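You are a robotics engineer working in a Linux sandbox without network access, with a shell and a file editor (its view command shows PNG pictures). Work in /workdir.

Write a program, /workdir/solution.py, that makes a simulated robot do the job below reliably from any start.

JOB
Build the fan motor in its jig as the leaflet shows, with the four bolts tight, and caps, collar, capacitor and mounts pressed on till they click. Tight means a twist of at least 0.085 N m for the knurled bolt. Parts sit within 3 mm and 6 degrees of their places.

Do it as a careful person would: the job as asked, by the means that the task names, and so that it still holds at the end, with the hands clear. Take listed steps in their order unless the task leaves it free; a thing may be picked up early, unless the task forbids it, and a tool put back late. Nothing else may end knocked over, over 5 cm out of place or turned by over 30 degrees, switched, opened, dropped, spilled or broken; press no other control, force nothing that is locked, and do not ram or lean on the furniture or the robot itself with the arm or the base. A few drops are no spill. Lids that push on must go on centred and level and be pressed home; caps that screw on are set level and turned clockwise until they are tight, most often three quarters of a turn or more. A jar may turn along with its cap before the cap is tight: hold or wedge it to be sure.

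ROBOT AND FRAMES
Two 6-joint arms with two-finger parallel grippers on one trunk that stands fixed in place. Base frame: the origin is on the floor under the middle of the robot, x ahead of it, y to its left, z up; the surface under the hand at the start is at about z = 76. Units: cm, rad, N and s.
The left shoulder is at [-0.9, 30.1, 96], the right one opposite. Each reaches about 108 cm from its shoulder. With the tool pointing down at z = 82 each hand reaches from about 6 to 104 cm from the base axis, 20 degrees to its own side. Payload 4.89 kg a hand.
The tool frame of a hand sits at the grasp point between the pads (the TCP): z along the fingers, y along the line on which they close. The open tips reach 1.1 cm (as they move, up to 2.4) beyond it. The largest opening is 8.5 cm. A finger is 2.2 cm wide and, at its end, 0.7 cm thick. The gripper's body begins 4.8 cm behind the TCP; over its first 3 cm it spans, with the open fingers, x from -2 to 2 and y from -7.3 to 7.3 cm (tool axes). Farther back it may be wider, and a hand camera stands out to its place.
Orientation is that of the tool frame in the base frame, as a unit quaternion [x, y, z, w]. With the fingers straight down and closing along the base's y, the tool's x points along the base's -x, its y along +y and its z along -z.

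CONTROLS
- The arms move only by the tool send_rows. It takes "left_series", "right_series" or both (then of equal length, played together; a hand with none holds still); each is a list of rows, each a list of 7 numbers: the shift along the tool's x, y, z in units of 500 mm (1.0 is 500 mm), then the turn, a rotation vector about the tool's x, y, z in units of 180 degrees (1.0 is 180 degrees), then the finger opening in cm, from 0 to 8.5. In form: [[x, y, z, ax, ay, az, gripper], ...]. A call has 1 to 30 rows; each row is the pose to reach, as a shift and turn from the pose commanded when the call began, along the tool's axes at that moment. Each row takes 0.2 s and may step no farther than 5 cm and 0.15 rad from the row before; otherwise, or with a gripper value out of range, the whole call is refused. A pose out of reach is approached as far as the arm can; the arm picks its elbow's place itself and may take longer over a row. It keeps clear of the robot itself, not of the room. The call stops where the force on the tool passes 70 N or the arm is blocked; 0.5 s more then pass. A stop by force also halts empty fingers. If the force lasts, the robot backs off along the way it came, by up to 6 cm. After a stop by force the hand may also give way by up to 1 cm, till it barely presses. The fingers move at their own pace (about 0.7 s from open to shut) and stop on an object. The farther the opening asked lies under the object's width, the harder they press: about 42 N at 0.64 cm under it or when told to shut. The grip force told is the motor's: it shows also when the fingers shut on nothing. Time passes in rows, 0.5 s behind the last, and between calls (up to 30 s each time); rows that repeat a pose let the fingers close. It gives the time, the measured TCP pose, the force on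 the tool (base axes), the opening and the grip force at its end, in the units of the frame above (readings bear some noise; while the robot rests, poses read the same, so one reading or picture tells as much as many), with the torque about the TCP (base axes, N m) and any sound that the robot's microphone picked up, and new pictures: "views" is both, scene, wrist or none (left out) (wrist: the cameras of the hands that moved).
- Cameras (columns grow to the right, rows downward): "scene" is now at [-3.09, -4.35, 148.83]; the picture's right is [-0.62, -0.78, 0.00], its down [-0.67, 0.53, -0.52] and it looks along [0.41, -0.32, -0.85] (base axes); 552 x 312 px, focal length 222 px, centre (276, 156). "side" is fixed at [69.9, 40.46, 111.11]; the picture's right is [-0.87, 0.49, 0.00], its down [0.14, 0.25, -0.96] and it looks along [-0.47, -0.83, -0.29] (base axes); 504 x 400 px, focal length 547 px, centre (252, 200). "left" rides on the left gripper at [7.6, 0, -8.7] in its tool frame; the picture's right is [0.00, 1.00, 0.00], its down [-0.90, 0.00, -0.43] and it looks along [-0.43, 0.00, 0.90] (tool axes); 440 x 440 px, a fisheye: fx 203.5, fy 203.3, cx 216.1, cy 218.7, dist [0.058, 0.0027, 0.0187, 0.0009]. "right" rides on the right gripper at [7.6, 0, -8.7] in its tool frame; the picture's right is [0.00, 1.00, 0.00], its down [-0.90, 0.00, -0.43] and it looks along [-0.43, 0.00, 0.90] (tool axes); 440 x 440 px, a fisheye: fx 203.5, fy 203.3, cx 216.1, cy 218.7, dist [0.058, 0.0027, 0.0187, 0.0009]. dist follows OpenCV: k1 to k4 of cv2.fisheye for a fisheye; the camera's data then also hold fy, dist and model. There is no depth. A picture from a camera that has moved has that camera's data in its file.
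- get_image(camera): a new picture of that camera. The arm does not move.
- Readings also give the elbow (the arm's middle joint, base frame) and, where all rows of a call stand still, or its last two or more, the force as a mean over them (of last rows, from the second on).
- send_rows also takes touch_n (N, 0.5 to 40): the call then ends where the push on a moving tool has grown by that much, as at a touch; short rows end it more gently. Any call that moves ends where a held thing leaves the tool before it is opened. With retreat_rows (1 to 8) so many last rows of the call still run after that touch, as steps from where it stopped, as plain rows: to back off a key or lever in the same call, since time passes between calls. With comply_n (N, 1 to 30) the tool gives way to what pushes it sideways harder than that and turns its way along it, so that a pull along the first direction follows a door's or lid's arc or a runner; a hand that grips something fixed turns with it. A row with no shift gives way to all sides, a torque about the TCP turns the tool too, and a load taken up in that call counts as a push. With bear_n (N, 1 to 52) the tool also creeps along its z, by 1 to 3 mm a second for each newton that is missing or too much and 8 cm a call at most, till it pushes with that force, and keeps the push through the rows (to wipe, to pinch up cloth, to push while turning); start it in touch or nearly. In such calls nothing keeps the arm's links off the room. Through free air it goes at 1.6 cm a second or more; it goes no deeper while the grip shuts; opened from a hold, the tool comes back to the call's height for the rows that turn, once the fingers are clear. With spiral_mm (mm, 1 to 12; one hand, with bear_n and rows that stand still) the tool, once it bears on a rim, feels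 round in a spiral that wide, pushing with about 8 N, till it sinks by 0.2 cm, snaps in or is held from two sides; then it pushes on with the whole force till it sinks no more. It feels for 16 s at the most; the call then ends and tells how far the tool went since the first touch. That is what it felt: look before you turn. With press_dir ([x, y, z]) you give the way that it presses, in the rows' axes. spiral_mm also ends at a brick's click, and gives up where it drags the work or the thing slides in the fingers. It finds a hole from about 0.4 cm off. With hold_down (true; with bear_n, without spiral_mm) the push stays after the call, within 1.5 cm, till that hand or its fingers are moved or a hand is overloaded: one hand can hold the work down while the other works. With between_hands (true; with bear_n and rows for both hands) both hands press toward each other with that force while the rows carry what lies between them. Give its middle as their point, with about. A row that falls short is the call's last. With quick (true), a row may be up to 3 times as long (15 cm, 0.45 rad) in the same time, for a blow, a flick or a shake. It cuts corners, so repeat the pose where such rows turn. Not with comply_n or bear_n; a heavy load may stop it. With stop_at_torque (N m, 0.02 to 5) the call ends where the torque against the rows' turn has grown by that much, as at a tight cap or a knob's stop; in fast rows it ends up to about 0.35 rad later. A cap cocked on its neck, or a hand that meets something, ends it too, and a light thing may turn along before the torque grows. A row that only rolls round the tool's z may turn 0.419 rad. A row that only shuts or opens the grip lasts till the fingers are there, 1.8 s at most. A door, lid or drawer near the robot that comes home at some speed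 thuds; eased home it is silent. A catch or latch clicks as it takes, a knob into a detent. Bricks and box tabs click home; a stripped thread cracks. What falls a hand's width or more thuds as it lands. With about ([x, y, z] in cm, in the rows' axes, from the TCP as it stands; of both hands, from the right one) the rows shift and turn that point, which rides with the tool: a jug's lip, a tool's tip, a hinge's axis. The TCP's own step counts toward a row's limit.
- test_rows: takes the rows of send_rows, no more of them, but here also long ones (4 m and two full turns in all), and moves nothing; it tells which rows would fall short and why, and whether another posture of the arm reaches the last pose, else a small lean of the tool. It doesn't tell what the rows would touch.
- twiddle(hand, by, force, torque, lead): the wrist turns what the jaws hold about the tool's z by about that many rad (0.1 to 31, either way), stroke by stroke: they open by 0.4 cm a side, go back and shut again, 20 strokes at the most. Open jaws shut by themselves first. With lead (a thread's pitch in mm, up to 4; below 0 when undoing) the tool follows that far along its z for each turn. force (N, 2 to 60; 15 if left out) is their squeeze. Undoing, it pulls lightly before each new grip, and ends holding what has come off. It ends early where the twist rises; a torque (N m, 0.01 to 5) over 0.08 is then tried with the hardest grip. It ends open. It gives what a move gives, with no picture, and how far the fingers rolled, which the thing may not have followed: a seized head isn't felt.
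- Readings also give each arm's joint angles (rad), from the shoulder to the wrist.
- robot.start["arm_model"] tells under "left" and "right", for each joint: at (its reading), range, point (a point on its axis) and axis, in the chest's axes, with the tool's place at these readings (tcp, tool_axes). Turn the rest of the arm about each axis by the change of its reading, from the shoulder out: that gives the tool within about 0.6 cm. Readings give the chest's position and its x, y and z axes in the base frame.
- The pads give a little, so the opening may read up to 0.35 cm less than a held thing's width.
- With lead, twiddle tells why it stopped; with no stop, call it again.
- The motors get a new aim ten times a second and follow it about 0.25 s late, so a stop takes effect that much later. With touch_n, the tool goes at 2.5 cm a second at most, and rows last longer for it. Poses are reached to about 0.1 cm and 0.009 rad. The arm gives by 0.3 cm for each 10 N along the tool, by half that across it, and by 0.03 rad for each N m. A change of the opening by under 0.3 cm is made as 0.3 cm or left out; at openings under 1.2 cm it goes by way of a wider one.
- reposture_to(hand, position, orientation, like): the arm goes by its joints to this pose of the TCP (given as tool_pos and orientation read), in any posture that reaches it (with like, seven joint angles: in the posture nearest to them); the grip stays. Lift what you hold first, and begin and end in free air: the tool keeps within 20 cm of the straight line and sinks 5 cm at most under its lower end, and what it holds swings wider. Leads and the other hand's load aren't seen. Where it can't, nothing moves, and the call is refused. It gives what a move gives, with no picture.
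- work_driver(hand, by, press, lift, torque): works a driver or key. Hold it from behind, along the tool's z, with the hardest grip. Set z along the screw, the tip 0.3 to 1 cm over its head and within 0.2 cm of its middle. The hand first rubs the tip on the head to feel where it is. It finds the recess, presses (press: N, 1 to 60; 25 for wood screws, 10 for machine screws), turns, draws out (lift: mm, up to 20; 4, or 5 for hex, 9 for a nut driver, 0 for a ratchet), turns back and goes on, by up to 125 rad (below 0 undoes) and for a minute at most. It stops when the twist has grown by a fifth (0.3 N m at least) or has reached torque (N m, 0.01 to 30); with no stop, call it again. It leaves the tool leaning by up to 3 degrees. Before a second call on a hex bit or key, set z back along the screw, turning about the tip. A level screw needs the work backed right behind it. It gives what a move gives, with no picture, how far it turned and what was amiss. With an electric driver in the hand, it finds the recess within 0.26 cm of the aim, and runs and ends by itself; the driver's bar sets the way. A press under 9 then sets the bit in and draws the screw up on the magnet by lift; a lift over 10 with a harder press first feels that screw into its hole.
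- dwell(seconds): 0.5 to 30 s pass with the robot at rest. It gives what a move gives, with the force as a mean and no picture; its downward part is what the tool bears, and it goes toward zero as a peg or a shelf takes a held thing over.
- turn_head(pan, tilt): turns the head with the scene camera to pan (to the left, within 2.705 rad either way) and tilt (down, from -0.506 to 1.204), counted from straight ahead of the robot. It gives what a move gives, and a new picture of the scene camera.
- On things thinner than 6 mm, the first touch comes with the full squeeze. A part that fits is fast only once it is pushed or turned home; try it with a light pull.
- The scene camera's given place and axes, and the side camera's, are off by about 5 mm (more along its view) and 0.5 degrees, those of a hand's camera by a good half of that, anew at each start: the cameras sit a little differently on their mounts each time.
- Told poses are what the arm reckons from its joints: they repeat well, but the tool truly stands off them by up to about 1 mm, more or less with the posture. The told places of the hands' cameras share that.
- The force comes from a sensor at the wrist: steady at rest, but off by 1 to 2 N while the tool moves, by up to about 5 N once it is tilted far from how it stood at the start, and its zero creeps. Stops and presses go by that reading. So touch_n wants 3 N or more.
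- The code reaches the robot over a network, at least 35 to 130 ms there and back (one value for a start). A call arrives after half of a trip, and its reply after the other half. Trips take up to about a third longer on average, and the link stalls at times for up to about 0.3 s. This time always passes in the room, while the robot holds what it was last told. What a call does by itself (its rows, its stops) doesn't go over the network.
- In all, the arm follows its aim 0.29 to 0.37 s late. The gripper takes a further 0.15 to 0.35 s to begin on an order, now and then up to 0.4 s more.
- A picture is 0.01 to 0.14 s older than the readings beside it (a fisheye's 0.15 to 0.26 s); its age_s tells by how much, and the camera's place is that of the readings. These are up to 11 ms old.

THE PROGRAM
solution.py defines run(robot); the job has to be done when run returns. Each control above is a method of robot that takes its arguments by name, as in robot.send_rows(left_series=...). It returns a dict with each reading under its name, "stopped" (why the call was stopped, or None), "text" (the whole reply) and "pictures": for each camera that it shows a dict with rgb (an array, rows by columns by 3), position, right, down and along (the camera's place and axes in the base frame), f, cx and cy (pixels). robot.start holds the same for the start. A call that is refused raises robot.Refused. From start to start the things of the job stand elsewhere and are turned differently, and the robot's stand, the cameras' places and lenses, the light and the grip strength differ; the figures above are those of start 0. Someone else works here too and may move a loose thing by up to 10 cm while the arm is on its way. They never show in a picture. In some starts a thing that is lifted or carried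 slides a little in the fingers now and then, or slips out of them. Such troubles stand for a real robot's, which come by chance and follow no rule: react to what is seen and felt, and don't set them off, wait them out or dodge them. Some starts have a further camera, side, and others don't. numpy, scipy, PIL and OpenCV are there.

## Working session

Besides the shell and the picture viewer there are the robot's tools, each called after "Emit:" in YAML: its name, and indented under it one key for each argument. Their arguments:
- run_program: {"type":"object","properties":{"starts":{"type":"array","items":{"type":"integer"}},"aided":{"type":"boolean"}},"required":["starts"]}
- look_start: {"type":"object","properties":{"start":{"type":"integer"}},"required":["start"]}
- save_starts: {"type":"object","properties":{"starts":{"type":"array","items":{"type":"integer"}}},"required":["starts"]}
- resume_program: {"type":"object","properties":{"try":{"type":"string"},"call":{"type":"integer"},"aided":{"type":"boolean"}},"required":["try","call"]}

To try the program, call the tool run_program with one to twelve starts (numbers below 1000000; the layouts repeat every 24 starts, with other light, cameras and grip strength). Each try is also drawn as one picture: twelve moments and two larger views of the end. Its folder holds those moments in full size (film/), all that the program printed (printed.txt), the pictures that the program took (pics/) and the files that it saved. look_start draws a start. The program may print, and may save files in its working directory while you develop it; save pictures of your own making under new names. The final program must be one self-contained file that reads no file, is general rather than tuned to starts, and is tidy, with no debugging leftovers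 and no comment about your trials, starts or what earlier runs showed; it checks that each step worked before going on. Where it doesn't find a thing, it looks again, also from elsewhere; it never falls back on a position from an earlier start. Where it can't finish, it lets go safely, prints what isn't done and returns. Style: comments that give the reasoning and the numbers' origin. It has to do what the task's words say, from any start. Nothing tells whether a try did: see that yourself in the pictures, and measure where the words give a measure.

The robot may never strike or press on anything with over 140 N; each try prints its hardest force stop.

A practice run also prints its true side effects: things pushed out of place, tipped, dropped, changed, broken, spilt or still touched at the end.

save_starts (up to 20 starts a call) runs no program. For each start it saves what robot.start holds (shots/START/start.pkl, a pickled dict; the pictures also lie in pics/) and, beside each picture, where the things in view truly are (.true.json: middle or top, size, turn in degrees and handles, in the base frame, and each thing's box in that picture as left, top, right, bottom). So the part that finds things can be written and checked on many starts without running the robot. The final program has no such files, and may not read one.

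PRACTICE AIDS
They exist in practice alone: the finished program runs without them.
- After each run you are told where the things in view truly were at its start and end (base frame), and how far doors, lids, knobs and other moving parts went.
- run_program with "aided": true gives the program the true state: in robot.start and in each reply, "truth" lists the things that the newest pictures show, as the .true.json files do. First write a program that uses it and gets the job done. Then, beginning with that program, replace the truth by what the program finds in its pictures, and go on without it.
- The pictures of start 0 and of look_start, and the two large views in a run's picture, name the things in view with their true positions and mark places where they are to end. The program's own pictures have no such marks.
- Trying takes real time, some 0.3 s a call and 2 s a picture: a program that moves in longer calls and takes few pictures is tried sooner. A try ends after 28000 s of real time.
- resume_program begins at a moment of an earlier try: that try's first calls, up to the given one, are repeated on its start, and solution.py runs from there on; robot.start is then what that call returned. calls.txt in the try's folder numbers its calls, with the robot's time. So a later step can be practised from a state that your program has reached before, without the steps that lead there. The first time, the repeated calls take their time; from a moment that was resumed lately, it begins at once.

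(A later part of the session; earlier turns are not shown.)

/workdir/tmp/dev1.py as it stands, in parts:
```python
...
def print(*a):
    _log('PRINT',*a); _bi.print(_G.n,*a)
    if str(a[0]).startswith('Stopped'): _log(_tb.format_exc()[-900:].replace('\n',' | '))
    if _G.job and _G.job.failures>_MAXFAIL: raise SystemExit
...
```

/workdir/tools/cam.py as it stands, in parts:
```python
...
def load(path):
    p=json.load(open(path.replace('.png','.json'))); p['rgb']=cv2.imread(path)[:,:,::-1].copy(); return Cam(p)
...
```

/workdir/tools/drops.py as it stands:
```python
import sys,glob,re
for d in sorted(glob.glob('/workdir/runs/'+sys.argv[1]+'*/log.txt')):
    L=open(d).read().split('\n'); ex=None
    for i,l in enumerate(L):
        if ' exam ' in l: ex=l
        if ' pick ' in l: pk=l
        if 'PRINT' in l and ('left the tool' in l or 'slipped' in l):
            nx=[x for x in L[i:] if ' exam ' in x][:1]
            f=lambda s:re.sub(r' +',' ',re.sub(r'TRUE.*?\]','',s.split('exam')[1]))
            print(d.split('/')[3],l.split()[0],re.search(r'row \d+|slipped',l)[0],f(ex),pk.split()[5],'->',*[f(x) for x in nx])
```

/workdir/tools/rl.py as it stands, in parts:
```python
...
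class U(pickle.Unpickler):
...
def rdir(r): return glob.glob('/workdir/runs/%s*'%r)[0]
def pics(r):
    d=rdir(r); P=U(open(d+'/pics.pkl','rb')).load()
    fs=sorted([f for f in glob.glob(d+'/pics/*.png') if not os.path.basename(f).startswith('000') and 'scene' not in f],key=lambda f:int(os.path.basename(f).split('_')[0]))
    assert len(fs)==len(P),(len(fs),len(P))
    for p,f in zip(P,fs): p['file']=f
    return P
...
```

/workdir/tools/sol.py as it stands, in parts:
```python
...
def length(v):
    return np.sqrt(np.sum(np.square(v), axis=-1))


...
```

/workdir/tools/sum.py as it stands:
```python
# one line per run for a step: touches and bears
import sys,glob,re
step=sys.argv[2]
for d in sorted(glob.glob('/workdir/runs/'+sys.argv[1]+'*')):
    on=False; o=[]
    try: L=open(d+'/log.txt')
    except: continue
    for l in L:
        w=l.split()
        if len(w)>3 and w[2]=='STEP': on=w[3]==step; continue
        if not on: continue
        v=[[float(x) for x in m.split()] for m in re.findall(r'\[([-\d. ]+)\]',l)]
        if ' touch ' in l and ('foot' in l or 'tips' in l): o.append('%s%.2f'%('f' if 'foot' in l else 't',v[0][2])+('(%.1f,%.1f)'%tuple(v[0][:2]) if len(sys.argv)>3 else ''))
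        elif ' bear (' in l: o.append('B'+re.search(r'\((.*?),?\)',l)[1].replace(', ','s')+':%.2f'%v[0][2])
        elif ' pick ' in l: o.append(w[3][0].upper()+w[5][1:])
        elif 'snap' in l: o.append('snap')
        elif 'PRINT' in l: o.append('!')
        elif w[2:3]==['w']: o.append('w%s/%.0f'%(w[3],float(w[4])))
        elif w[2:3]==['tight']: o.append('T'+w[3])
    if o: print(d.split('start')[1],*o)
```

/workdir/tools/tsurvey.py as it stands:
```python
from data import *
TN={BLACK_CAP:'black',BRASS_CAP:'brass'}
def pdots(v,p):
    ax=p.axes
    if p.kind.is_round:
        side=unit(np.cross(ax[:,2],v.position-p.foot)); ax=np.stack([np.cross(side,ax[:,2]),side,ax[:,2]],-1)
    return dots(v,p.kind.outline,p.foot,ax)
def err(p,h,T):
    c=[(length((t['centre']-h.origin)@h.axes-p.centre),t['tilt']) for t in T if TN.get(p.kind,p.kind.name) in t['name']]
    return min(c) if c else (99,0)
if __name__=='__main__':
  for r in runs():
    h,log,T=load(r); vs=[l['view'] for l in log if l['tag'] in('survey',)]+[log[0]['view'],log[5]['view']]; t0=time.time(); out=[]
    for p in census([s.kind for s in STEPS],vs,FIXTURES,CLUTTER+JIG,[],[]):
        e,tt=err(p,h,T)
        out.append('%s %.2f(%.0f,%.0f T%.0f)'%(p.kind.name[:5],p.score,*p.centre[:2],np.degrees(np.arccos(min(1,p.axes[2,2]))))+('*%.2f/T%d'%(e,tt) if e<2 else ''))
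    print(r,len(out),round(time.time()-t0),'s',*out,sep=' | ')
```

Emit:
run_program:
  starts: [144,145,147,151,155,156,158,160,161,163,165,166]
  aided: true

```text
start 144: the program ran to its end; ended at 706 s after 339 calls; force stops 0; side effects: om bush1 on the floor; picture: runs/037_start144/film.png
truly, at the start (base frame, cm): sleeve bearing middle [24.9, -24.0, 76.7], turned 131.0 degrees; felt ring middle [36.0, -25.5, 78.3], turned -90.0 degrees; stator middle [48.5, -4.5, 77.7], turned 5.0 degrees; rotor middle [49.0, -22.9, 83.5], turned -90.0 degrees; nylon spacer middle [36.6, -15.3, 77.7], turned -151.0 degrees; fibre washer middle [32.5, -32.5, 78.1], turned -90.0 degrees; front bracket middle [51.1, -49.8, 78.7], turned -158.0 degrees; sleeve bearing middle [27.1, -11.9, 77.9], turned -159.0 degrees; felt ring middle [36.0, -19.5, 78.3], turned -90.0 degrees; black bearing cap middle [37.3, -31.0, 77.7], turned -162.0 degrees; knurled bolt middle [36.3, -63.5, 80.3], turned -90.0 degrees; knurled bolt middle [40.7, -63.5, 80.3], turned -90.0 degrees; knurled bolt middle [45.2, -63.5, 80.3], turned -90.0 degrees; knurled bolt middle [49.7, -63.5, 80.3], turned -90.0 degrees; brass bearing cap middle [27.4, -50.5, 77.7], turned -109.0 degrees; shaft collar middle [43.2, -25.0, 77.6], turned -137.0 degrees
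truly, at the end (base frame, cm): sleeve bearing middle [44.4, -38.1, 79.9], turned 86.0 degrees; felt ring middle [44.4, -38.1, 80.1], turned -134.0 degrees; stator middle [44.4, -38.1, 82.4], turned -180.0 degrees; rotor middle [44.4, -38.1, 84.0], turned -120.0 degrees; nylon spacer middle [44.5, -38.1, 84.2], turned 173.0 degrees; fibre washer middle [44.5, -38.1, 84.8], turned -75.0 degrees; front bracket middle [44.5, -38.2, 84.4], turned 90.0 degrees; sleeve bearing middle [-1.0, 114.8, 0.8], turned 45.0 degrees; felt ring middle [35.8, -19.6, 78.3], turned -90.0 degrees; black bearing cap middle [44.4, -38.1, 80.3], turned 169.0 degrees; knurled bolt middle [36.2, -63.6, 80.3], turned -90.0 degrees; knurled bolt middle [40.7, -63.6, 80.3], turned -90.0 degrees; knurled bolt middle [45.2, -63.5, 80.3], turned -90.0 degrees; knurled bolt middle [49.7, -63.5, 80.3], turned -90.0 degrees; brass bearing cap middle [27.3, -50.6, 77.7], turned -109.0 degrees; shaft collar middle [43.0, -25.1, 77.6], turned -137.0 degrees
101 Trying again: the stator is no longer where it was seen.
213 Trying again: stopped in row 3 (right hand): the held thing left the tool; the commanded pose is now the measured one.
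266 Trying again: stopped in row 14 (right hand): the held thing left the tool; the commanded pose is now the measured one.
305 Trying again: the sleeve bearing is not to be seen.
339 Trying again: the sleeve bearing is not to be seen.

start 145: the program ran to its end; ended at 1389 s after 645 calls; force stops 0; side effects: none; picture: runs/037_start145/film.png
truly, at the start (base frame, cm): sleeve bearing middle [57.3, 4.9, 77.9], turned 46.0 degrees; felt ring middle [50.6, 7.4, 78.3], turned -45.0 degrees; stator middle [41.8, 30.3, 77.7], turned 85.0 degrees; rotor middle [53.0, 29.7, 83.5], turned -75.0 degrees; nylon spacer middle [42.1, 10.7, 77.7], turned 140.0 degrees; fibre washer middle [53.0, 0.0, 78.1], turned -45.0 degrees; front bracket middle [85.5, -1.8, 78.1], turned -99.0 degrees; sleeve bearing middle [45.0, -0.6, 77.9], turned 78.0 degrees; felt ring middle [46.3, 11.7, 78.3], turned -45.0 degrees; black bearing cap middle [56.4, -9.5, 77.7], turned 131.0 degrees; knurled bolt middle [77.6, -19.3, 80.3], turned -45.0 degrees; knurled bolt middle [80.8, -16.1, 80.3], turned -45.0 degrees; knurled bolt middle [84.0, -12.9, 80.3], turned -45.0 degrees; knurled bolt middle [87.2, -9.7, 80.3], turned -45.0 degrees; brass bearing cap middle [61.1, -17.9, 77.5], turned -52.0 degrees; shaft collar middle [76.0, -9.0, 77.6], turned -177.0 degrees
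truly, at the end (base frame, cm): sleeve bearing middle [65.4, 4.6, 79.9], turned -14.0 degrees; felt ring middle [65.4, 4.6, 80.1], turned -79.0 degrees; stator middle [65.4, 4.6, 82.4], turned 45.0 degrees; rotor middle [65.4, 4.6, 83.9], turned -105.0 degrees; nylon spacer middle [65.4, 4.6, 84.2], turned 170.0 degrees; fibre washer middle [65.4, 4.7, 84.8], turned -60.0 degrees; front bracket middle [65.4, 4.6, 84.4], turned -136.0 degrees; sleeve bearing middle [65.4, 4.6, 86.2], turned 30.0 degrees; felt ring middle [65.4, 4.6, 86.3], turned -105.0 degrees; black bearing cap middle [65.4, 4.6, 80.3], turned 145.0 degrees; knurled bolt middle [68.9, 4.6, 83.8], turned -123.0 degrees; knurled bolt middle [65.4, 8.1, 83.8], turned -15.0 degrees; knurled bolt middle [65.4, 1.1, 83.8], turned -55.0 degrees; knurled bolt middle [61.9, 4.6, 83.8], turned 15.0 degrees; brass bearing cap middle [65.4, 4.6, 86.5], turned 9.0 degrees; shaft collar middle [65.4, 4.6, 87.5], turned -161.0 degrees
274 Trying again: the sleeve bearing is loose or too high (3.41 cm).
471 Trying again: stopped in row 1 (right hand): the held thing left the tool; the commanded pose is now the measured one.
645 The fan motor is built.

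start 147: the program ran to its end; ended at 1486 s after 677 calls; force stops 0; side effects: none; picture: runs/037_start147/film.png
truly, at the start (base frame, cm): sleeve bearing middle [58.1, 11.3, 77.9], turned 148.0 degrees; felt ring middle [50.6, 14.5, 78.3], turned -45.0 degrees; stator middle [59.4, 23.2, 78.9], turned 55.0 degrees; rotor middle [50.9, 34.5, 83.5], turned 70.0 degrees; nylon spacer middle [56.6, -1.8, 77.7], turned -92.0 degrees; fibre washer middle [53.0, 7.1, 78.1], turned -45.0 degrees; front bracket middle [77.7, 6.0, 78.7], turned 23.0 degrees; sleeve bearing middle [45.5, 26.2, 77.9], turned 108.0 degrees; felt ring middle [46.3, 18.7, 78.3], turned -45.0 degrees; black bearing cap middle [34.9, 24.3, 77.1], turned 130.0 degrees; knurled bolt middle [77.6, -12.2, 80.3], turned -45.0 degrees; knurled bolt middle [80.8, -9.0, 80.3], turned -45.0 degrees; knurled bolt middle [84.0, -5.8, 80.3], turned -45.0 degrees; knurled bolt middle [87.2, -2.7, 80.3], turned -45.0 degrees; brass bearing cap middle [46.7, 7.8, 77.7], turned 160.0 degrees; shaft collar middle [71.5, -19.3, 77.6], turned -88.0 degrees
truly, at the end (base frame, cm): sleeve bearing middle [65.4, 11.7, 79.9], turned 133.0 degrees; felt ring middle [65.4, 11.7, 80.1], turned -92.0 degrees; stator middle [65.4, 11.7, 82.4], turned 45.0 degrees; rotor middle [65.4, 11.7, 83.9], turned 91.0 degrees; nylon spacer middle [65.4, 11.8, 84.2], turned -71.0 degrees; fibre washer middle [65.5, 11.8, 84.8], turned -39.0 degrees; front bracket middle [65.4, 11.7, 84.4], turned -45.0 degrees; sleeve bearing middle [65.5, 11.7, 86.1], turned 129.0 degrees; felt ring middle [65.5, 11.7, 86.3], turned -17.0 degrees; black bearing cap middle [65.4, 11.7, 80.3], turned -69.0 degrees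; knurled bolt middle [68.9, 11.7, 83.8], turned 109.0 degrees; knurled bolt middle [65.4, 15.2, 83.8], turned -38.0 degrees; knurled bolt middle [65.4, 8.2, 83.8], turned -75.0 degrees; knurled bolt middle [61.9, 11.7, 83.8], turned 24.0 degrees; brass bearing cap middle [65.4, 11.7, 86.5], turned 160.0 degrees; shaft collar middle [65.4, 11.7, 87.5], turned -28.0 degrees
421 Trying again: stopped in row 8 (right hand): the held thing left the tool; the commanded pose is now the measured one.
463 Trying again: the bolt has moved.
677 The fan motor is built.

start 151: the program ran to its end; ended at 1428 s after 677 calls; force stops 0; side effects: none; picture: runs/037_start151/film.png
truly, at the start (base frame, cm): sleeve bearing middle [53.4, 2.9, 77.9], turned 81.0 degrees; felt ring middle [54.1, -3.2, 78.3], turned -45.0 degrees; stator middle [60.1, 5.7, 78.9], turned -45.0 degrees; rotor middle [56.2, 14.1, 83.5], turned 32.0 degrees; nylon spacer middle [62.0, -18.1, 77.7], turned 26.0 degrees; fibre washer middle [56.6, -10.6, 78.1], turned -45.0 degrees; front bracket middle [84.3, -13.5, 78.7], turned -25.0 degrees; sleeve bearing middle [43.6, 0.7, 77.9], turned 130.0 degrees; felt ring middle [49.9, 1.1, 78.3], turned -45.0 degrees; black bearing cap middle [52.0, -8.0, 77.7], turned 55.0 degrees; knurled bolt middle [81.2, -29.8, 80.3], turned -45.0 degrees; knurled bolt middle [84.3, -26.7, 80.3], turned -45.0 degrees; knurled bolt middle [87.5, -23.5, 80.3], turned -45.0 degrees; knurled bolt middle [90.7, -20.3, 80.3], turned -45.0 degrees; brass bearing cap middle [67.4, -17.3, 77.7], turned -42.0 degrees; shaft collar middle [61.0, -10.1, 77.6], turned 120.0 degrees
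truly, at the end (base frame, cm): sleeve bearing middle [69.0, -6.0, 79.9], turned 51.0 degrees; felt ring middle [69.0, -5.9, 80.1], turned -71.0 degrees; stator middle [69.0, -6.0, 82.4], turned -45.0 degrees; rotor middle [69.0, -5.9, 83.9], turned 23.0 degrees; nylon spacer middle [69.0, -5.9, 84.2], turned 48.0 degrees; fibre washer middle [69.1, -5.9, 84.8], turned -44.0 degrees; front bracket middle [69.0, -5.9, 84.4], turned -44.0 degrees; sleeve bearing middle [69.0, -5.9, 86.1], turned 92.0 degrees; felt ring middle [69.0, -6.0, 86.3], turned -115.0 degrees; black bearing cap middle [69.0, -6.0, 80.3], turned 85.0 degrees; knurled bolt middle [72.4, -5.9, 83.8], turned 50.0 degrees; knurled bolt middle [69.0, -2.5, 83.8], turned 12.0 degrees; knurled bolt middle [69.0, -9.4, 83.8], turned -48.0 degrees; knurled bolt middle [65.5, -6.0, 83.8], turned 17.0 degrees; brass bearing cap middle [69.0, -5.9, 86.5], turned -42.0 degrees; shaft collar middle [69.0, -5.9, 87.5], turned -180.0 degrees
385 Trying again: stopped in row 7 (right hand): the held thing left the tool; the commanded pose is now the measured one.
426 Trying again: the bolt has moved.
484 Trying again: the fingers shut to 1.99 cm on the felt ring.
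677 The fan motor is built.

start 155: the program ran to its end; ended at 1557 s after 724 calls; force stops 0; side effects: none; picture: runs/037_start155/film.png
truly, at the start (base frame, cm): sleeve bearing middle [59.3, 12.8, 77.9], turned 168.0 degrees; felt ring middle [64.7, 0.4, 78.3], turned -45.0 degrees; stator middle [62.2, 24.8, 78.3], turned -54.0 degrees; rotor middle [85.1, 7.0, 82.3], turned -39.0 degrees; nylon spacer middle [66.7, 9.4, 77.7], turned -80.0 degrees; fibre washer middle [67.2, -7.1, 78.1], turned -45.0 degrees; front bracket middle [95.2, -13.9, 78.7], turned -145.0 degrees; sleeve bearing middle [55.1, 15.5, 76.7], turned 151.0 degrees; felt ring middle [60.5, 4.6, 78.3], turned -45.0 degrees; black bearing cap middle [53.8, -1.2, 77.7], turned 81.0 degrees; brass bearing cap middle [68.7, -15.6, 77.7], turned 15.0 degrees; shaft collar middle [90.7, -19.7, 77.6], turned -135.0 degrees; round capacitor middle [85.8, -25.2, 78.4], turned 119.0 degrees; rubber mount middle [77.9, -11.4, 77.8], turned -114.0 degrees; rubber mount middle [76.8, -18.8, 77.8], turned 87.0 degrees; socket switch middle [65.2, 33.0, 79.4], turned to -12.0 degrees (shut -12.0, open 12.0)
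truly, at the end (base frame, cm): sleeve bearing middle [79.6, -2.5, 79.9], turned 122.0 degrees; felt ring middle [79.6, -2.5, 80.1], turned -72.0 degrees; stator middle [79.5, -2.5, 82.4], turned -45.0 degrees; rotor middle [79.6, -2.5, 83.9], turned -55.0 degrees; nylon spacer middle [79.6, -2.5, 84.2], turned -81.0 degrees; fibre washer middle [79.6, -2.5, 84.8], turned -63.0 degrees; front bracket middle [79.5, -2.5, 84.4], turned -45.0 degrees; sleeve bearing middle [79.6, -2.5, 86.1], turned 166.0 degrees; felt ring middle [79.6, -2.5, 86.3], turned -89.0 degrees; black bearing cap middle [79.5, -2.5, 80.3], turned 36.0 degrees; knurled bolt middle [83.0, -2.5, 83.8], turned -99.0 degrees; knurled bolt middle [79.6, 1.0, 83.8], turned -34.0 degrees; knurled bolt middle [79.5, -5.9, 83.8], turned 21.0 degrees; knurled bolt middle [76.1, -2.5, 83.8], turned -69.0 degrees; brass bearing cap middle [79.5, -2.5, 86.5], turned 15.0 degrees; shaft collar middle [79.6, -2.5, 87.5], turned -91.0 degrees
truly, parts that move: socket switch turns from -12 (shut) to 12 (open) degrees: -12 at the start, -12 to -12 on the way, -12 at the end
133 Trying again: stopped in row 5 (right hand): the held thing left the tool; the commanded pose is now the measured one.
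258 Trying again: the fingers shut to 0.59 cm on the nylon spacer.
264 Trying again: the nylon spacer is no longer where it was seen.
330 Trying again: stopped in row 3 (right hand): the held thing left the tool; the commanded pose is now the measured one.
724 The fan motor is built.

start 156: the program ran to its end; ended at 1637 s after 740 calls; force stops 0; side effects: none; picture: runs/037_start156/film.png
truly, at the start (base frame, cm): sleeve bearing middle [69.2, 12.6, 77.9], turned -140.0 degrees; felt ring middle [61.2, 11.0, 78.3], turned -45.0 degrees; stator middle [60.1, 35.0, 78.5], turned 145.0 degrees; rotor middle [68.4, 28.5, 83.5], turned -164.0 degrees; nylon spacer middle [62.4, 14.9, 77.7], turned -20.0 degrees; fibre washer middle [63.6, 3.6, 78.1], turned -45.0 degrees; front bracket middle [88.4, 0.0, 78.7], turned -45.0 degrees; sleeve bearing middle [60.3, 22.9, 77.9], turned -11.0 degrees; felt ring middle [56.9, 15.2, 78.3], turned -45.0 degrees; black bearing cap middle [52.7, 25.4, 77.7], turned 155.0 degrees; knurled bolt middle [88.2, -15.7, 80.3], turned -45.0 degrees; knurled bolt middle [91.4, -12.5, 80.3], turned -45.0 degrees; knurled bolt middle [94.6, -9.3, 80.3], turned -45.0 degrees; knurled bolt middle [97.8, -6.1, 80.3], turned -45.0 degrees; brass bearing cap middle [77.9, -6.3, 77.7], turned 0.0 degrees; shaft collar middle [66.6, 16.9, 77.6], turned -42.0 degrees
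truly, at the end (base frame, cm): sleeve bearing middle [76.0, 8.1, 79.9], turned -35.0 degrees; felt ring middle [76.0, 8.1, 80.1], turned -44.0 degrees; stator middle [76.0, 8.1, 82.4], turned 134.0 degrees; rotor middle [76.0, 8.1, 83.9], turned -166.0 degrees; nylon spacer middle [76.0, 8.1, 84.2], turned -20.0 degrees; fibre washer middle [76.1, 8.1, 84.8], turned -59.0 degrees; front bracket middle [76.0, 8.1, 84.4], turned -136.0 degrees; sleeve bearing middle [76.0, 8.1, 86.1], turned -59.0 degrees; felt ring middle [76.0, 8.1, 86.3], turned -133.0 degrees; black bearing cap middle [76.0, 8.1, 80.3], turned 170.0 degrees; knurled bolt middle [79.4, 8.1, 83.8], turned -44.0 degrees; knurled bolt middle [76.0, 11.6, 83.8], turned -98.0 degrees; knurled bolt middle [76.0, 4.7, 83.8], turned 18.0 degrees; knurled bolt middle [72.5, 8.2, 83.8], turned -81.0 degrees; brass bearing cap middle [76.0, 8.1, 86.5], turned -16.0 degrees; shaft collar middle [76.0, 8.1, 87.5], turned -57.0 degrees
498 Trying again: stopped in row 10 (left hand): the held thing left the tool; the commanded pose is now the measured one.
523 Trying again: the felt ring has moved.
552 Trying again: stopped in row 2 (left hand): the held thing left the tool; the commanded pose is now the measured one.
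579 Trying again: the fingers shut to 2.92 cm on the felt ring.
740 The fan motor is built.

start 158: the program ran to its end; ended at 1508 s after 606 calls; force stops 0; side effects: none; picture: runs/037_start158/film.png
truly, at the start (base frame, cm): sleeve bearing middle [69.3, -7.1, 77.9], turned -39.0 degrees; felt ring middle [76.0, 14.5, 78.3], turned -90.0 degrees; stator middle [93.2, 25.9, 78.9], turned 91.0 degrees; rotor middle [87.0, 31.7, 82.3], turned 85.0 degrees; nylon spacer middle [67.6, 26.1, 77.7], turned -110.0 degrees; fibre washer middle [72.5, 7.5, 78.1], turned -90.0 degrees; front bracket middle [91.8, -11.9, 78.7], turned -92.0 degrees; sleeve bearing middle [69.3, 8.9, 77.9], turned 149.0 degrees; felt ring middle [76.0, 20.5, 78.3], turned -90.0 degrees; black bearing cap middle [73.6, 29.2, 77.7], turned -13.0 degrees; knurled bolt middle [76.3, -23.5, 80.3], turned -90.0 degrees; knurled bolt middle [80.8, -23.5, 80.3], turned -90.0 degrees; knurled bolt middle [85.3, -23.5, 80.3], turned -90.0 degrees; knurled bolt middle [89.8, -23.5, 80.3], turned -90.0 degrees; brass bearing cap middle [68.5, 15.7, 77.7], turned 31.0 degrees; shaft collar middle [80.5, -17.0, 77.6], turned -15.0 degrees
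truly, at the end (base frame, cm): sleeve bearing middle [84.5, 2.0, 86.1], turned 6.0 degrees; felt ring middle [84.5, 2.0, 80.1], turned -88.0 degrees; stator middle [84.5, 2.0, 82.4], turned 90.0 degrees; rotor middle [84.5, 2.0, 83.9], turned 20.0 degrees; nylon spacer middle [84.6, 2.0, 84.2], turned 81.0 degrees; fibre washer middle [84.6, 2.0, 84.8], turned -79.0 degrees; front bracket middle [84.5, 2.0, 84.4], turned 0.0 degrees; sleeve bearing middle [84.5, 2.0, 79.9], turned 119.0 degrees; felt ring middle [84.5, 2.0, 86.3], turned -113.0 degrees; black bearing cap middle [84.5, 2.0, 80.3], turned -43.0 degrees; knurled bolt middle [86.9, -0.5, 83.8], turned -75.0 degrees; knurled bolt middle [86.9, 4.4, 83.8], turned 142.0 degrees; knurled bolt middle [82.0, -0.5, 83.8], turned 175.0 degrees; knurled bolt middle [82.0, 4.4, 83.8], turned -22.0 degrees; brass bearing cap middle [84.5, 2.0, 86.5], turned 44.0 degrees; shaft collar middle [84.5, 2.0, 87.5], turned -15.0 degrees
92 Trying again: stopped in row 1 (left hand): the held thing left the tool; the commanded pose is now the measured one.
177 Trying again: the nylon spacer is no longer where it was seen.
606 The fan motor is built.

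start 160: the program ran to its end; ended at 1187 s after 548 calls; force stops 0; side effects: none; picture: runs/037_start160/film.png
truly, at the start (base frame, cm): sleeve bearing middle [40.8, 25.5, 76.7], turned -12.0 degrees; felt ring middle [54.1, 11.0, 78.3], turned -45.0 degrees; stator middle [64.8, 23.1, 78.9], turned 162.0 degrees; rotor middle [59.4, 29.3, 83.5], turned 41.0 degrees; nylon spacer middle [52.3, -0.1, 77.7], turned 125.0 degrees; fibre washer middle [56.6, 3.5, 78.1], turned -45.0 degrees; front bracket middle [83.0, 2.7, 78.7], turned 91.0 degrees; sleeve bearing middle [70.6, -0.4, 77.9], turned -60.0 degrees; felt ring middle [49.9, 15.2, 78.3], turned -45.0 degrees; black bearing cap middle [44.6, 7.3, 77.7], turned -77.0 degrees; knurled bolt middle [81.1, -15.7, 80.3], turned -45.0 degrees; knurled bolt middle [84.3, -12.6, 80.3], turned -45.0 degrees; knurled bolt middle [87.5, -9.4, 80.3], turned -45.0 degrees; knurled bolt middle [90.7, -6.2, 80.3], turned -45.0 degrees; brass bearing cap middle [75.3, -19.7, 77.7], turned -10.0 degrees; shaft collar middle [57.9, -3.7, 77.6], turned -81.0 degrees
truly, at the end (base frame, cm): sleeve bearing middle [69.0, 8.1, 86.1], turned 0.0 degrees; felt ring middle [68.9, 8.1, 80.1], turned -73.0 degrees; stator middle [69.0, 8.2, 82.4], turned -135.0 degrees; rotor middle [69.0, 8.1, 83.9], turned 41.0 degrees; nylon spacer middle [69.0, 8.2, 84.2], turned 96.0 degrees; fibre washer middle [69.0, 8.1, 84.8], turned -59.0 degrees; front bracket middle [68.9, 8.1, 84.4], turned -45.0 degrees; sleeve bearing middle [69.0, 8.2, 79.9], turned -46.0 degrees; felt ring middle [68.9, 8.1, 86.3], turned -14.0 degrees; black bearing cap middle [69.0, 8.2, 80.3], turned -48.0 degrees; knurled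 bolt middle [72.4, 8.1, 83.8], turned -99.0 degrees; knurled bolt middle [69.0, 11.6, 83.8], turned -18.0 degrees; knurled bolt middle [68.9, 4.7, 83.8], turned -55.0 degrees; knurled bolt middle [65.5, 8.2, 83.8], turned 115.0 degrees; brass bearing cap middle [68.9, 8.1, 86.5], turned -10.0 degrees; shaft collar middle [69.0, 8.1, 87.5], turned -95.0 degrees
48 Trying again: the capacitor has been moved.
548 The fan motor is built.

start 161: the program ran to its end; ended at 1404 s after 614 calls; force stops 0; side effects: none; picture: runs/037_start161/film.png
truly, at the start (base frame, cm): sleeve bearing middle [41.2, 24.4, 76.7], turned 45.0 degrees; felt ring middle [61.2, 18.0, 78.3], turned -45.0 degrees; stator middle [70.7, 32.1, 78.9], turned 39.0 degrees; rotor middle [55.0, 41.2, 82.3], turned 59.0 degrees; nylon spacer middle [67.5, 21.4, 77.7], turned 172.0 degrees; fibre washer middle [63.6, 10.6, 78.1], turned -45.0 degrees; front bracket middle [90.2, 4.9, 78.7], turned -85.0 degrees; sleeve bearing middle [61.9, 30.1, 77.9], turned -165.0 degrees; felt ring middle [56.9, 22.3, 78.3], turned -45.0 degrees; black bearing cap middle [51.7, 17.2, 77.7], turned 98.0 degrees; knurled bolt middle [88.2, -8.7, 80.3], turned -45.0 degrees; knurled bolt middle [91.4, -5.5, 80.3], turned -45.0 degrees; knurled bolt middle [94.6, -2.3, 80.3], turned -45.0 degrees; knurled bolt middle [97.8, 0.9, 80.3], turned -45.0 degrees; brass bearing cap middle [84.5, -2.3, 77.7], turned 166.0 degrees; shaft collar middle [85.5, -13.1, 77.6], turned 32.0 degrees
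truly, at the end (base frame, cm): felt ring middle [76.0, 15.1, 80.1], turned -61.0 degrees; stator middle [76.0, 15.2, 82.4], turned -45.0 degrees; rotor middle [76.0, 15.2, 83.9], turned 58.0 degrees; nylon spacer middle [76.0, 15.2, 84.2], turned 171.0 degrees; fibre washer middle [76.1, 15.2, 84.8], turned -61.0 degrees; front bracket middle [76.0, 15.2, 84.4], turned -136.0 degrees; sleeve bearing middle [76.0, 15.2, 79.9], turned 165.0 degrees; felt ring middle [76.0, 15.2, 86.3], turned -75.0 degrees; black bearing cap middle [76.0, 15.2, 80.3], turned 127.0 degrees; knurled bolt middle [79.5, 15.2, 83.8], turned -13.0 degrees; knurled bolt middle [76.1, 18.7, 83.8], turned -53.0 degrees; knurled bolt middle [76.0, 11.7, 83.8], turned -108.0 degrees; knurled bolt middle [72.6, 15.2, 83.8], turned -64.0 degrees; brass bearing cap middle [76.0, 15.2, 86.5], turned 151.0 degrees; shaft collar middle [76.0, 15.2, 87.5], turned 47.0 degrees; round capacitor middle [80.2, 19.3, 81.4], turned -123.0 degrees
121 Trying again: the stator is no longer where it was seen.
614 The fan motor is built.

start 163: the program ran to its end; ended at 1183 s after 540 calls; force stops 0; side effects: none; picture: runs/037_start163/film.png
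truly, at the start (base frame, cm): sleeve bearing middle [59.0, -10.3, 77.9], turned 103.0 degrees; felt ring middle [50.6, 7.4, 78.3], turned -45.0 degrees; stator middle [59.8, 23.5, 78.9], turned -61.0 degrees; rotor middle [51.6, 30.7, 83.5], turned -104.0 degrees; nylon spacer middle [44.1, 7.4, 77.7], turned -44.0 degrees; fibre washer middle [53.0, 0.0, 78.1], turned -45.0 degrees; front bracket middle [76.2, -0.4, 78.7], turned -42.0 degrees; sleeve bearing middle [54.8, 4.2, 77.9], turned 19.0 degrees; felt ring middle [46.3, 11.7, 78.3], turned -45.0 degrees; black bearing cap middle [53.5, 14.9, 77.7], turned -169.0 degrees; knurled bolt middle [77.6, -19.3, 80.3], turned -45.0 degrees; knurled bolt middle [80.8, -16.1, 80.3], turned -45.0 degrees; knurled bolt middle [84.0, -12.9, 80.3], turned -45.0 degrees; knurled bolt middle [87.2, -9.7, 80.3], turned -45.0 degrees; brass bearing cap middle [68.7, -8.1, 77.7], turned -9.0 degrees; shaft collar middle [60.2, -1.1, 77.6], turned -59.0 degrees
truly, at the end (base frame, cm): sleeve bearing middle [65.4, 4.7, 86.1], turned 132.0 degrees; felt ring middle [65.4, 4.7, 80.1], turned -72.0 degrees; stator middle [65.4, 4.6, 82.4], turned -45.0 degrees; rotor middle [65.4, 4.6, 83.9], turned -135.0 degrees; nylon spacer middle [65.4, 4.6, 84.2], turned -89.0 degrees; fibre washer middle [65.4, 4.7, 84.8], turned -30.0 degrees; front bracket middle [65.4, 4.6, 84.4], turned 45.0 degrees; sleeve bearing middle [65.4, 4.6, 79.9], turned 20.0 degrees; felt ring middle [65.4, 4.6, 86.3], turned -91.0 degrees; black bearing cap middle [65.4, 4.6, 80.3], turned -169.0 degrees; knurled bolt middle [68.9, 4.6, 83.8], turned -145.0 degrees; knurled bolt middle [65.4, 8.1, 83.8], turned -17.0 degrees; knurled bolt middle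 [65.4, 1.1, 83.8], turned -57.0 degrees; knurled bolt middle [61.9, 4.6, 83.8], turned 10.0 degrees; brass bearing cap middle [65.4, 4.6, 86.5], turned -39.0 degrees; shaft collar middle [65.4, 4.6, 87.5], turned -89.0 degrees
540 The fan motor is built.

start 165: the program ran to its end; ended at 1557 s after 696 calls; force stops 0; side effects: none; picture: runs/037_start165/film.png
truly, at the start (base frame, cm): sleeve bearing middle [65.5, 20.2, 77.9], turned -72.0 degrees; felt ring middle [61.2, 18.1, 78.3], turned -45.0 degrees; stator middle [70.0, 26.0, 78.9], turned 44.0 degrees; rotor middle [75.0, 43.9, 77.6], turned 129.0 degrees; nylon spacer middle [53.5, 12.2, 77.7], turned -159.0 degrees; fibre washer middle [63.6, 10.6, 78.1], turned -45.0 degrees; front bracket middle [90.9, 5.9, 78.7], turned -126.0 degrees; sleeve bearing middle [58.5, 28.0, 77.9], turned -89.0 degrees; felt ring middle [56.9, 22.3, 78.3], turned -45.0 degrees; black bearing cap middle [42.6, 23.5, 77.3], turned 50.0 degrees; knurled bolt middle [88.2, -8.6, 80.3], turned -45.0 degrees; knurled bolt middle [91.4, -5.4, 80.3], turned -45.0 degrees; knurled bolt middle [94.6, -2.3, 80.3], turned -45.0 degrees; knurled bolt middle [97.8, 0.9, 80.3], turned -45.0 degrees; brass bearing cap middle [71.3, -3.7, 77.7], turned 180.0 degrees; shaft collar middle [74.7, -9.0, 77.6], turned -43.0 degrees
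truly, at the end (base frame, cm): sleeve bearing middle [76.1, 15.2, 79.9], turned -57.0 degrees; felt ring middle [76.1, 15.2, 80.1], turned -58.0 degrees; stator middle [76.0, 15.2, 82.4], turned 45.0 degrees; rotor middle [76.1, 15.2, 83.9], turned 43.0 degrees; nylon spacer middle [76.1, 15.2, 84.2], turned -160.0 degrees; fibre washer middle [76.1, 15.2, 84.8], turned -28.0 degrees; front bracket middle [76.1, 15.2, 84.4], turned 135.0 degrees; sleeve bearing middle [76.1, 15.2, 86.1], turned -90.0 degrees; felt ring middle [76.1, 15.2, 86.3], turned -82.0 degrees; black bearing cap middle [76.0, 15.2, 80.3], turned 17.0 degrees; knurled bolt middle [79.5, 15.2, 83.8], turned -12.0 degrees; knurled bolt middle [76.1, 18.7, 83.8], turned -66.0 degrees; knurled bolt middle [76.0, 11.7, 83.8], turned -104.0 degrees; knurled bolt middle [72.6, 15.2, 83.8], turned -72.0 degrees; brass bearing cap middle [76.1, 15.2, 86.5], turned 180.0 degrees; shaft collar middle [76.1, 15.2, 87.5], turned -13.0 degrees
174 Trying again: stopped in row 5 (left hand): the held thing left the tool; the commanded pose is now the measured one.
696 The fan motor is built.

start 166: the program ran to its end; ended at 1365 s after 575 calls; force stops 0; side effects: none; picture: runs/037_start166/film.png
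truly, at the start (base frame, cm): sleeve bearing middle [66.1, 13.8, 77.9], turned 100.0 degrees; felt ring middle [61.2, 11.0, 78.3], turned -45.0 degrees; stator middle [68.6, 27.3, 78.9], turned 118.0 degrees; rotor middle [60.0, 32.5, 83.5], turned -159.0 degrees; nylon spacer middle [53.5, 28.5, 76.5], turned -49.0 degrees; fibre washer middle [63.6, 3.5, 78.1], turned -45.0 degrees; front bracket middle [88.4, 0.0, 78.7], turned -45.0 degrees; sleeve bearing middle [72.2, -0.2, 77.9], turned -168.0 degrees; felt ring middle [56.9, 15.2, 78.3], turned -45.0 degrees; black bearing cap middle [49.1, 23.2, 77.3], turned -83.0 degrees; knurled bolt middle [88.2, -15.7, 80.3], turned -45.0 degrees; knurled bolt middle [91.4, -12.6, 80.3], turned -45.0 degrees; knurled bolt middle [94.6, -9.4, 80.3], turned -45.0 degrees; knurled bolt middle [97.8, -6.2, 80.3], turned -45.0 degrees; brass bearing cap middle [79.1, -13.7, 77.7], turned 48.0 degrees; shaft collar middle [73.1, -12.4, 77.6], turned 55.0 degrees
truly, at the end (base frame, cm): sleeve bearing middle [76.1, 8.1, 86.1], turned 104.0 degrees; felt ring middle [76.0, 8.1, 80.1], turned -54.0 degrees; stator middle [76.0, 8.1, 82.4], turned 136.0 degrees; rotor middle [76.1, 8.1, 83.9], turned 157.0 degrees; fibre washer middle [76.1, 8.1, 84.8], turned -29.0 degrees; front bracket middle [76.1, 8.1, 84.4], turned -134.0 degrees; sleeve bearing middle [76.1, 8.1, 79.9], turned -138.0 degrees; knurled bolt middle [79.5, 8.1, 83.8], turned -37.0 degrees; knurled bolt middle [76.0, 11.6, 83.8], turned -92.0 degrees; knurled bolt middle [76.0, 4.7, 83.8], turned 20.0 degrees; knurled bolt middle [72.6, 8.1, 83.8], turned -72.0 degrees; brass bearing cap middle [76.1, 8.1, 86.5], turned 34.0 degrees; shaft collar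 middle [76.1, 8.1, 87.5], turned 86.0 degrees; round capacitor middle [80.1, 12.2, 81.4], turned -101.0 degrees; rubber mount middle [79.8, 4.3, 79.9], turned -167.0 degrees; rubber mount middle [72.2, 12.0, 79.9], turned -21.0 degrees
575 The fan motor is built.
```

```bash
cd /workdir; cat > tmp/t2.py <<'EOF'
from rl import *
P=U(open(rdir('037_start144')+'/pics.pkl','rb')).load(); last={}
for p in P:
    for t in p['truth']:
        for k,c in (('collar',(43.2,-25)),('felt',(36,-19.5)),('brass',(27.4,-50.5))):
            if k in t['name'] and length(np.subtract(t['centre'][:2],c))<1 and last.get(k)!=t['centre']: last[k]=t['centre']; print(p['n'],p['tag'],k,t['centre'])
EOF
./py tmp/t2.py; tools/C 037_start144 125 270 170 | grep -v STOCK
```

```text
3  felt [36.0, -19.5, 78.3]
3  brass [27.4, -50.5, 77.7]
3  collar [43.2, -25.0, 77.6]
146 rotor felt [35.8, -19.6, 78.3]
146 rotor brass [27.3, -50.6, 77.7]
146 rotor collar [43.0, -25.1, 77.6]
125 w 6.2 38.2 miss [-0.04 0. 0.03]
128 inhand TRUE[ 0.02 -0.01 -0.37] T0 w 6.2
129 touch True foot [0.04 0.02 4.26] [-0.2 0.1 -4.9] 6.2
130 bear (10, 0) [0.04 0.02 4.46] [-0.81 0.35 2.63] 6.2
132 touch True foot [-0.01 0.03 3.88] [-0.6 0.7 -2.2] 6.2
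133 send_rows {'bear_n': 10, 'spiral_mm': 3} the right tool went since the first touch: [-0.11, -0.02, -0.09] stopped in row 8 (right hand): it sank and bears aga
133 bear (10, 3) [-0.09 -0. 4.37] [ 0.14 -0.71 2.24] 6.2
135 touch True foot [-0.12 -0.01 3.81] [-0.1 0.1 -4.9] 6.2
136 send_rows {'bear_n': 10, 'spiral_mm': 4} the right tool went since the first touch: [-0.13, -0.1, 0.02] stopped in row 8 (right hand): it sank and bears again
136 bear (10, 4) [-0.16 -0.09 4.35] [-0.35 -0.68 3.01] 6.2
138 touch True foot [-0.19 -0.1 3.78] [ 0.3 0.2 -4.8] 6.2
142 touch True tips [-0.01 -0.02 6.9 ] [0.1 0.1 1.4] 4.05
143 STEP 4 rotor real 545 cpu 27
148 exam rotor [ 4.4 15.04 6.35] T0 s1.00 TRUE[-0.05 0.05 -0.02] T0
148 pick right c0.0 L0/0 op1.0 held [0. 0. 9.79] to [0. 0. 0.4] T0
154 w 0.75 40.9 miss [-0. 0. -0.03]
156 inhand TRUE[-0.01 0.05 0.05] T0 w 0.75
158 touch True foot [-0.11 -0.02 0.38] [-0.8 -0.9 -2.3] 0.75
162 touch True tips [ 0. 0.01 13.08] [-0.1 -0.1 1. ] 0.0
163 STEP 5 nylon spacer real 608 cpu 30
167 exam nylon spacer [-7.98 22.66 0.5 ] T0 s1.27 TRUE[-0.03 -0.01 0.03] T0
167 pick right c0.6 L0/0 op1.0 held [0. 0. 0.5] to [0. 0. 6.5] T0
174 w 1.48 31.8 miss [-0.04 0. -0.02]
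176 inhand TRUE[0.01 0.03 0.01] T0 w 1.48
178 touch True foot [-0.03 0. 6.52] [ 0.3 -0.1 0.9] 1.48
182 touch True tips [0.04 0.01 7.5 ] [ 0.1 -0.2 1.9] 0.95
183 STEP 6 fibre washer real 676 cpu 32
185 exam fibre washer [-12.12 5.48 0.9 ] T0 s1.30 TRUE[ 0.03 -0.01 0.03] T0
185 pick right c0.3 L6/6 op1.0 held [ 0. 0. -0.32] to [0. 0. 7.5] T0
192 w 1.88 19.5 miss [-0.01 0. 0.04]
194 inhand TRUE[-0.05 -0.03 0.02] T0 w 1.88
196 touch True foot [-0.01 0.01 7.49] [-0.3 -0.5 1.4] 1.88
200 touch True tips [ 0.06 -0.02 7.7 ] [ 0.2 -0.2 1.2] 1.2
201 STEP 7 front bracket real 771 cpu 33
206 exam front bracket [ 6.45 -11.83 1.55] T0 s1.00 TRUE[-0.02 0.01 -0.02] T0
206 pick right c0.1 L0/0 op1.0 held [0. 0. 1.35] to [0. 0. 5.7] T0
212 send_rows {} stopped in row 3 (right hand): the held thing left the tool
213 PRINT Trying again: stopped in row 3 (right hand): the held thing left the tool
232 exam front bracket [ 6.42 -11.79 1.55] T0 s0.98 TRUE[ 0.01 -0.03 -0.02] T0
232 pick right c0.2 L0/0 op1.0 held [-0.3 0. 1.35] to [0. 0. 5.7] T0
238 w 6.15 34.8 miss [-0.02 0. 0. ]
240 inhand TRUE[-0.01 0.02 -0.22] T2 w 6.2
242 touch True foot [-0.01 -0.01 6.7 ] [0. 0.4 1. ] 6.2
243 bear (10, 0) [ 0.23 -0.01 7.59] [0.27 0.36 5.39] 6.2
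245 touch True foot [-0.03 -0.01 6.02] [0.3 0.3 0.8] 6.2
246 send_rows {'bear_n': 10, 'spiral_mm': 3} the right tool went since the first touch: [0.02, -0.17, -0.17] stopped in row 8 (right hand): it sank and bears agai
246 bear (10, 3) [ 0.25 -0.18 7.15] [-0.93 -0.53 6.84] 6.2
248 touch True foot [ 0.02 -0.17 5.82] [-0.1 0.6 -0.4] 6.2
252 touch True tips [ 0.06 -0.03 8.82] [0. 0.3 1.1] 2.05
253 STEP 8 sleeve bearing real 1080 cpu 41
257 exam sleeve bearing [-17.47 26.08 0.7 ] T0 s1.23 TRUE[-0.03 0.01 0.03] T0
257 pick right c0.6 L0/0 op1.0 held [0. 0. 0.75] to [0. 0. 8.2] T0
264 w 1.48 37.9 miss [ 0.02 0. -0. ]
265 send_rows {} heard: thud stopped in row 14 (right hand): the held thing left the tool
266 send_rows {} heard: thud, thud, thud
266 PRINT Trying again: stopped in row 14 (right hand): the held thing left the tool
267 send_rows {} heard: thud, thud, thud
```

View /workdir/runs/037_start144/film.png

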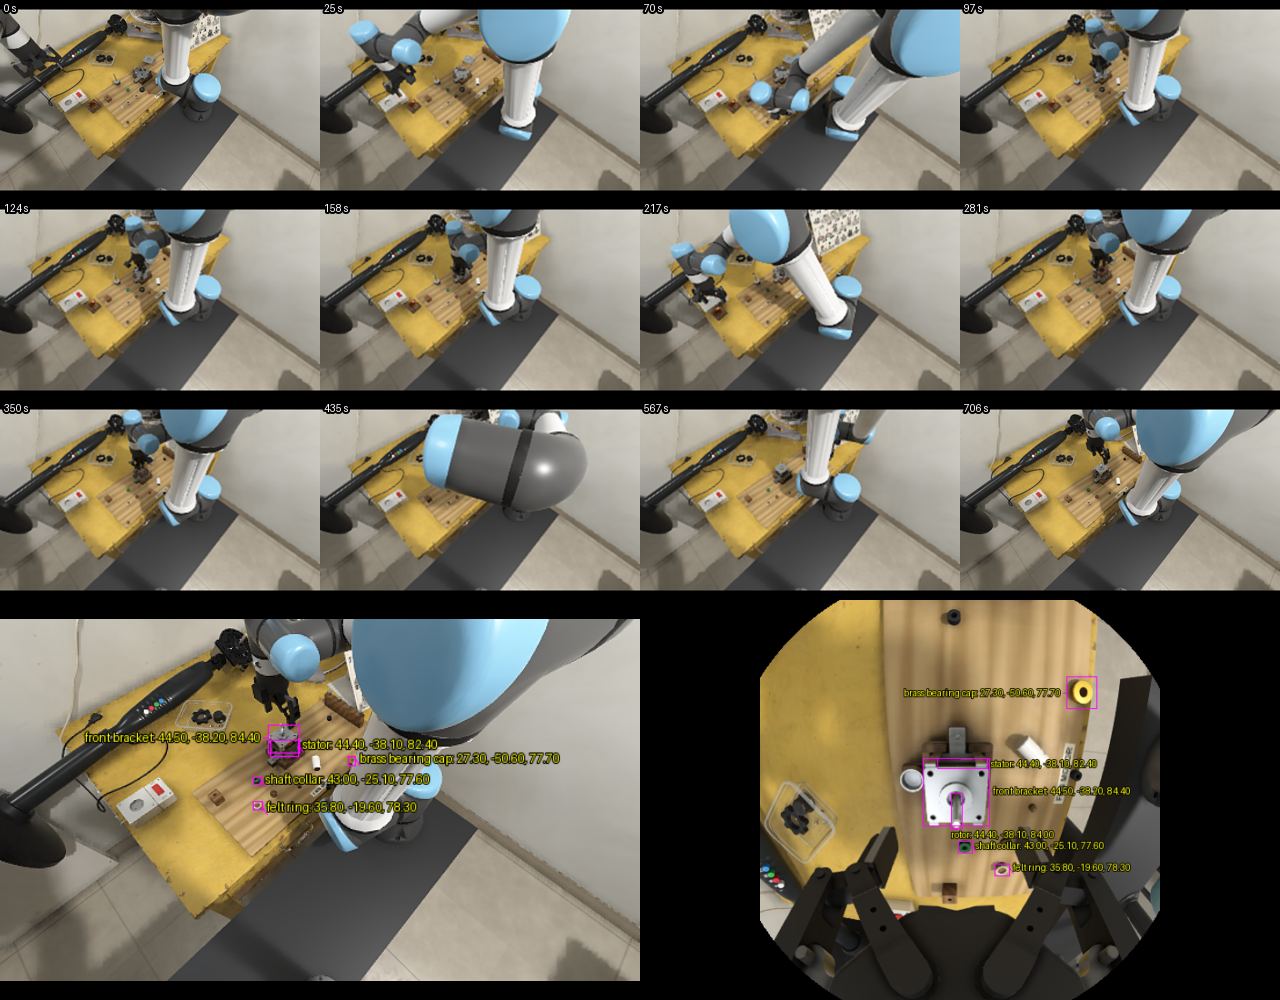

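```bash
cd /workdir && python3 tools/drops.py 037; for s in 0 1 2 3 4 5 6 7 8 9 10 11 12 13 14 15 16 17 18; do for r in 035 037; do python3 tools/sum.py $r $s x | grep -E "s[34]:" | sed "s/^/[$s] /; s/0\.0/0/g" | cut -c1-200; done; done
```

```text
037_start144 213 row 3  front bracket [ 6.45 -11.83 1.55] T0 s1.00 T0 L0/0 ->  front bracket [ 6.42 -11.79 1.55] T0 s0.98 T0
037_start144 266 row 14  sleeve bearing [-17.47 26.08 0.7 ] T0 s1.23 T0 L0/0 ->  REFUTED sleeve bearing [ -9.54 -28.56 0.75] T90 s0.71
037_start145 471 row 1  felt ring [-8.49 18.52 1.1 ] T0 s1.31 T0 L0/0 ->  felt ring [-8.44 12.63 1.1 ] T0 s1.32 T0
037_start147 421 row 8  bolt [ -8.22 -25.53 3.15] T0 s1.18 T0 L0/0 ->  bolt [ 3.23 -8.62 0.68] T90 s1.08 T90
037_start151 385 row 7  bolt [ -8.35 -25.46 3.15] T0 s1.22 T0 L0/0 ->  bolt [ 1.35 -10.5 0.68] T90 s1.05 T90
037_start155 133 row 5  stator [ 7.04 31.57 1.06] T17 s1.20 T14 L7/10 ->  stator [ 6.64 30.12 1.09] T17 s1.15 T21
037_start155 330 row 3  front bracket [ 3.01 -19.2 1.55] T0 s1.04 T0 L15/15 ->  front bracket [ 2.93 -19.48 1.55] T0 s1.07 T0
037_start156 498 row 10  felt ring [-8.48 18.46 1.1 ] T0 s1.33 T0 L0/0 ->  felt ring [-10.44 17.57 1.25] T90 s1.11 T90
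037_start156 552 row 2  felt ring [-8.59 12.46 1.1 ] T0 s1.23 T0 L0/0 ->  felt ring [-8.55 12.42 1.1 ] T0 s1.24 T0
037_start158 92 row 1  felt ring [-8.52 12.47 1.1 ] T0 s1.28 T0 L0/0 ->  felt ring [-8.52 12.51 1.1 ] T0 s1.28 T0
037_start165 174 row 5  rotor [19.52 21.07 0.5 ] T90 s0.95 T92 L23/68 ->  REFUTED rotor [ 5.26 -1.97 6.35] T0 s0.83
[0] 134 L0/0 w1.48/39 f2.55(-0,0.1) B10s0:3.24 f2.53(-0,0.1) B10s3:3.03 f2.32(0.1,-0.1) t3.62(0.1,0) B20:3.42 B20:3.41 B30:3.35 B40:3.35
[3] 144 ! R0/0 w6.2/38 f4.26(0,0) B10s0:4.46 f3.88(-0,0) B10s3:4.37 f3.81(-0.1,-0) B10s4:4.35 f3.78(-0.2,-0.1) t6.90(-0,-0)
[7] 144 R0/0 ! R0/0 w6.15/35 f6.70(-0,-0) B10s0:7.59 f6.02(-0,-0) B10s3:7.15 f5.82(0,-0.2) t8.82(0.1,-0)
[12] 151 R0/0 w1.31/30 ! R0/0 w1.31/29 f0.69(-16.7,-20.6) R38/53 ! R45/45 w1.31/36 f8.24(2.4,-2.5) B10s0:13.30 f8.22(2.4,-2.4) B10s3:9.03 f3.97(2.5,-2.2) T0.170 t9.69(2.4,-2.4)
```

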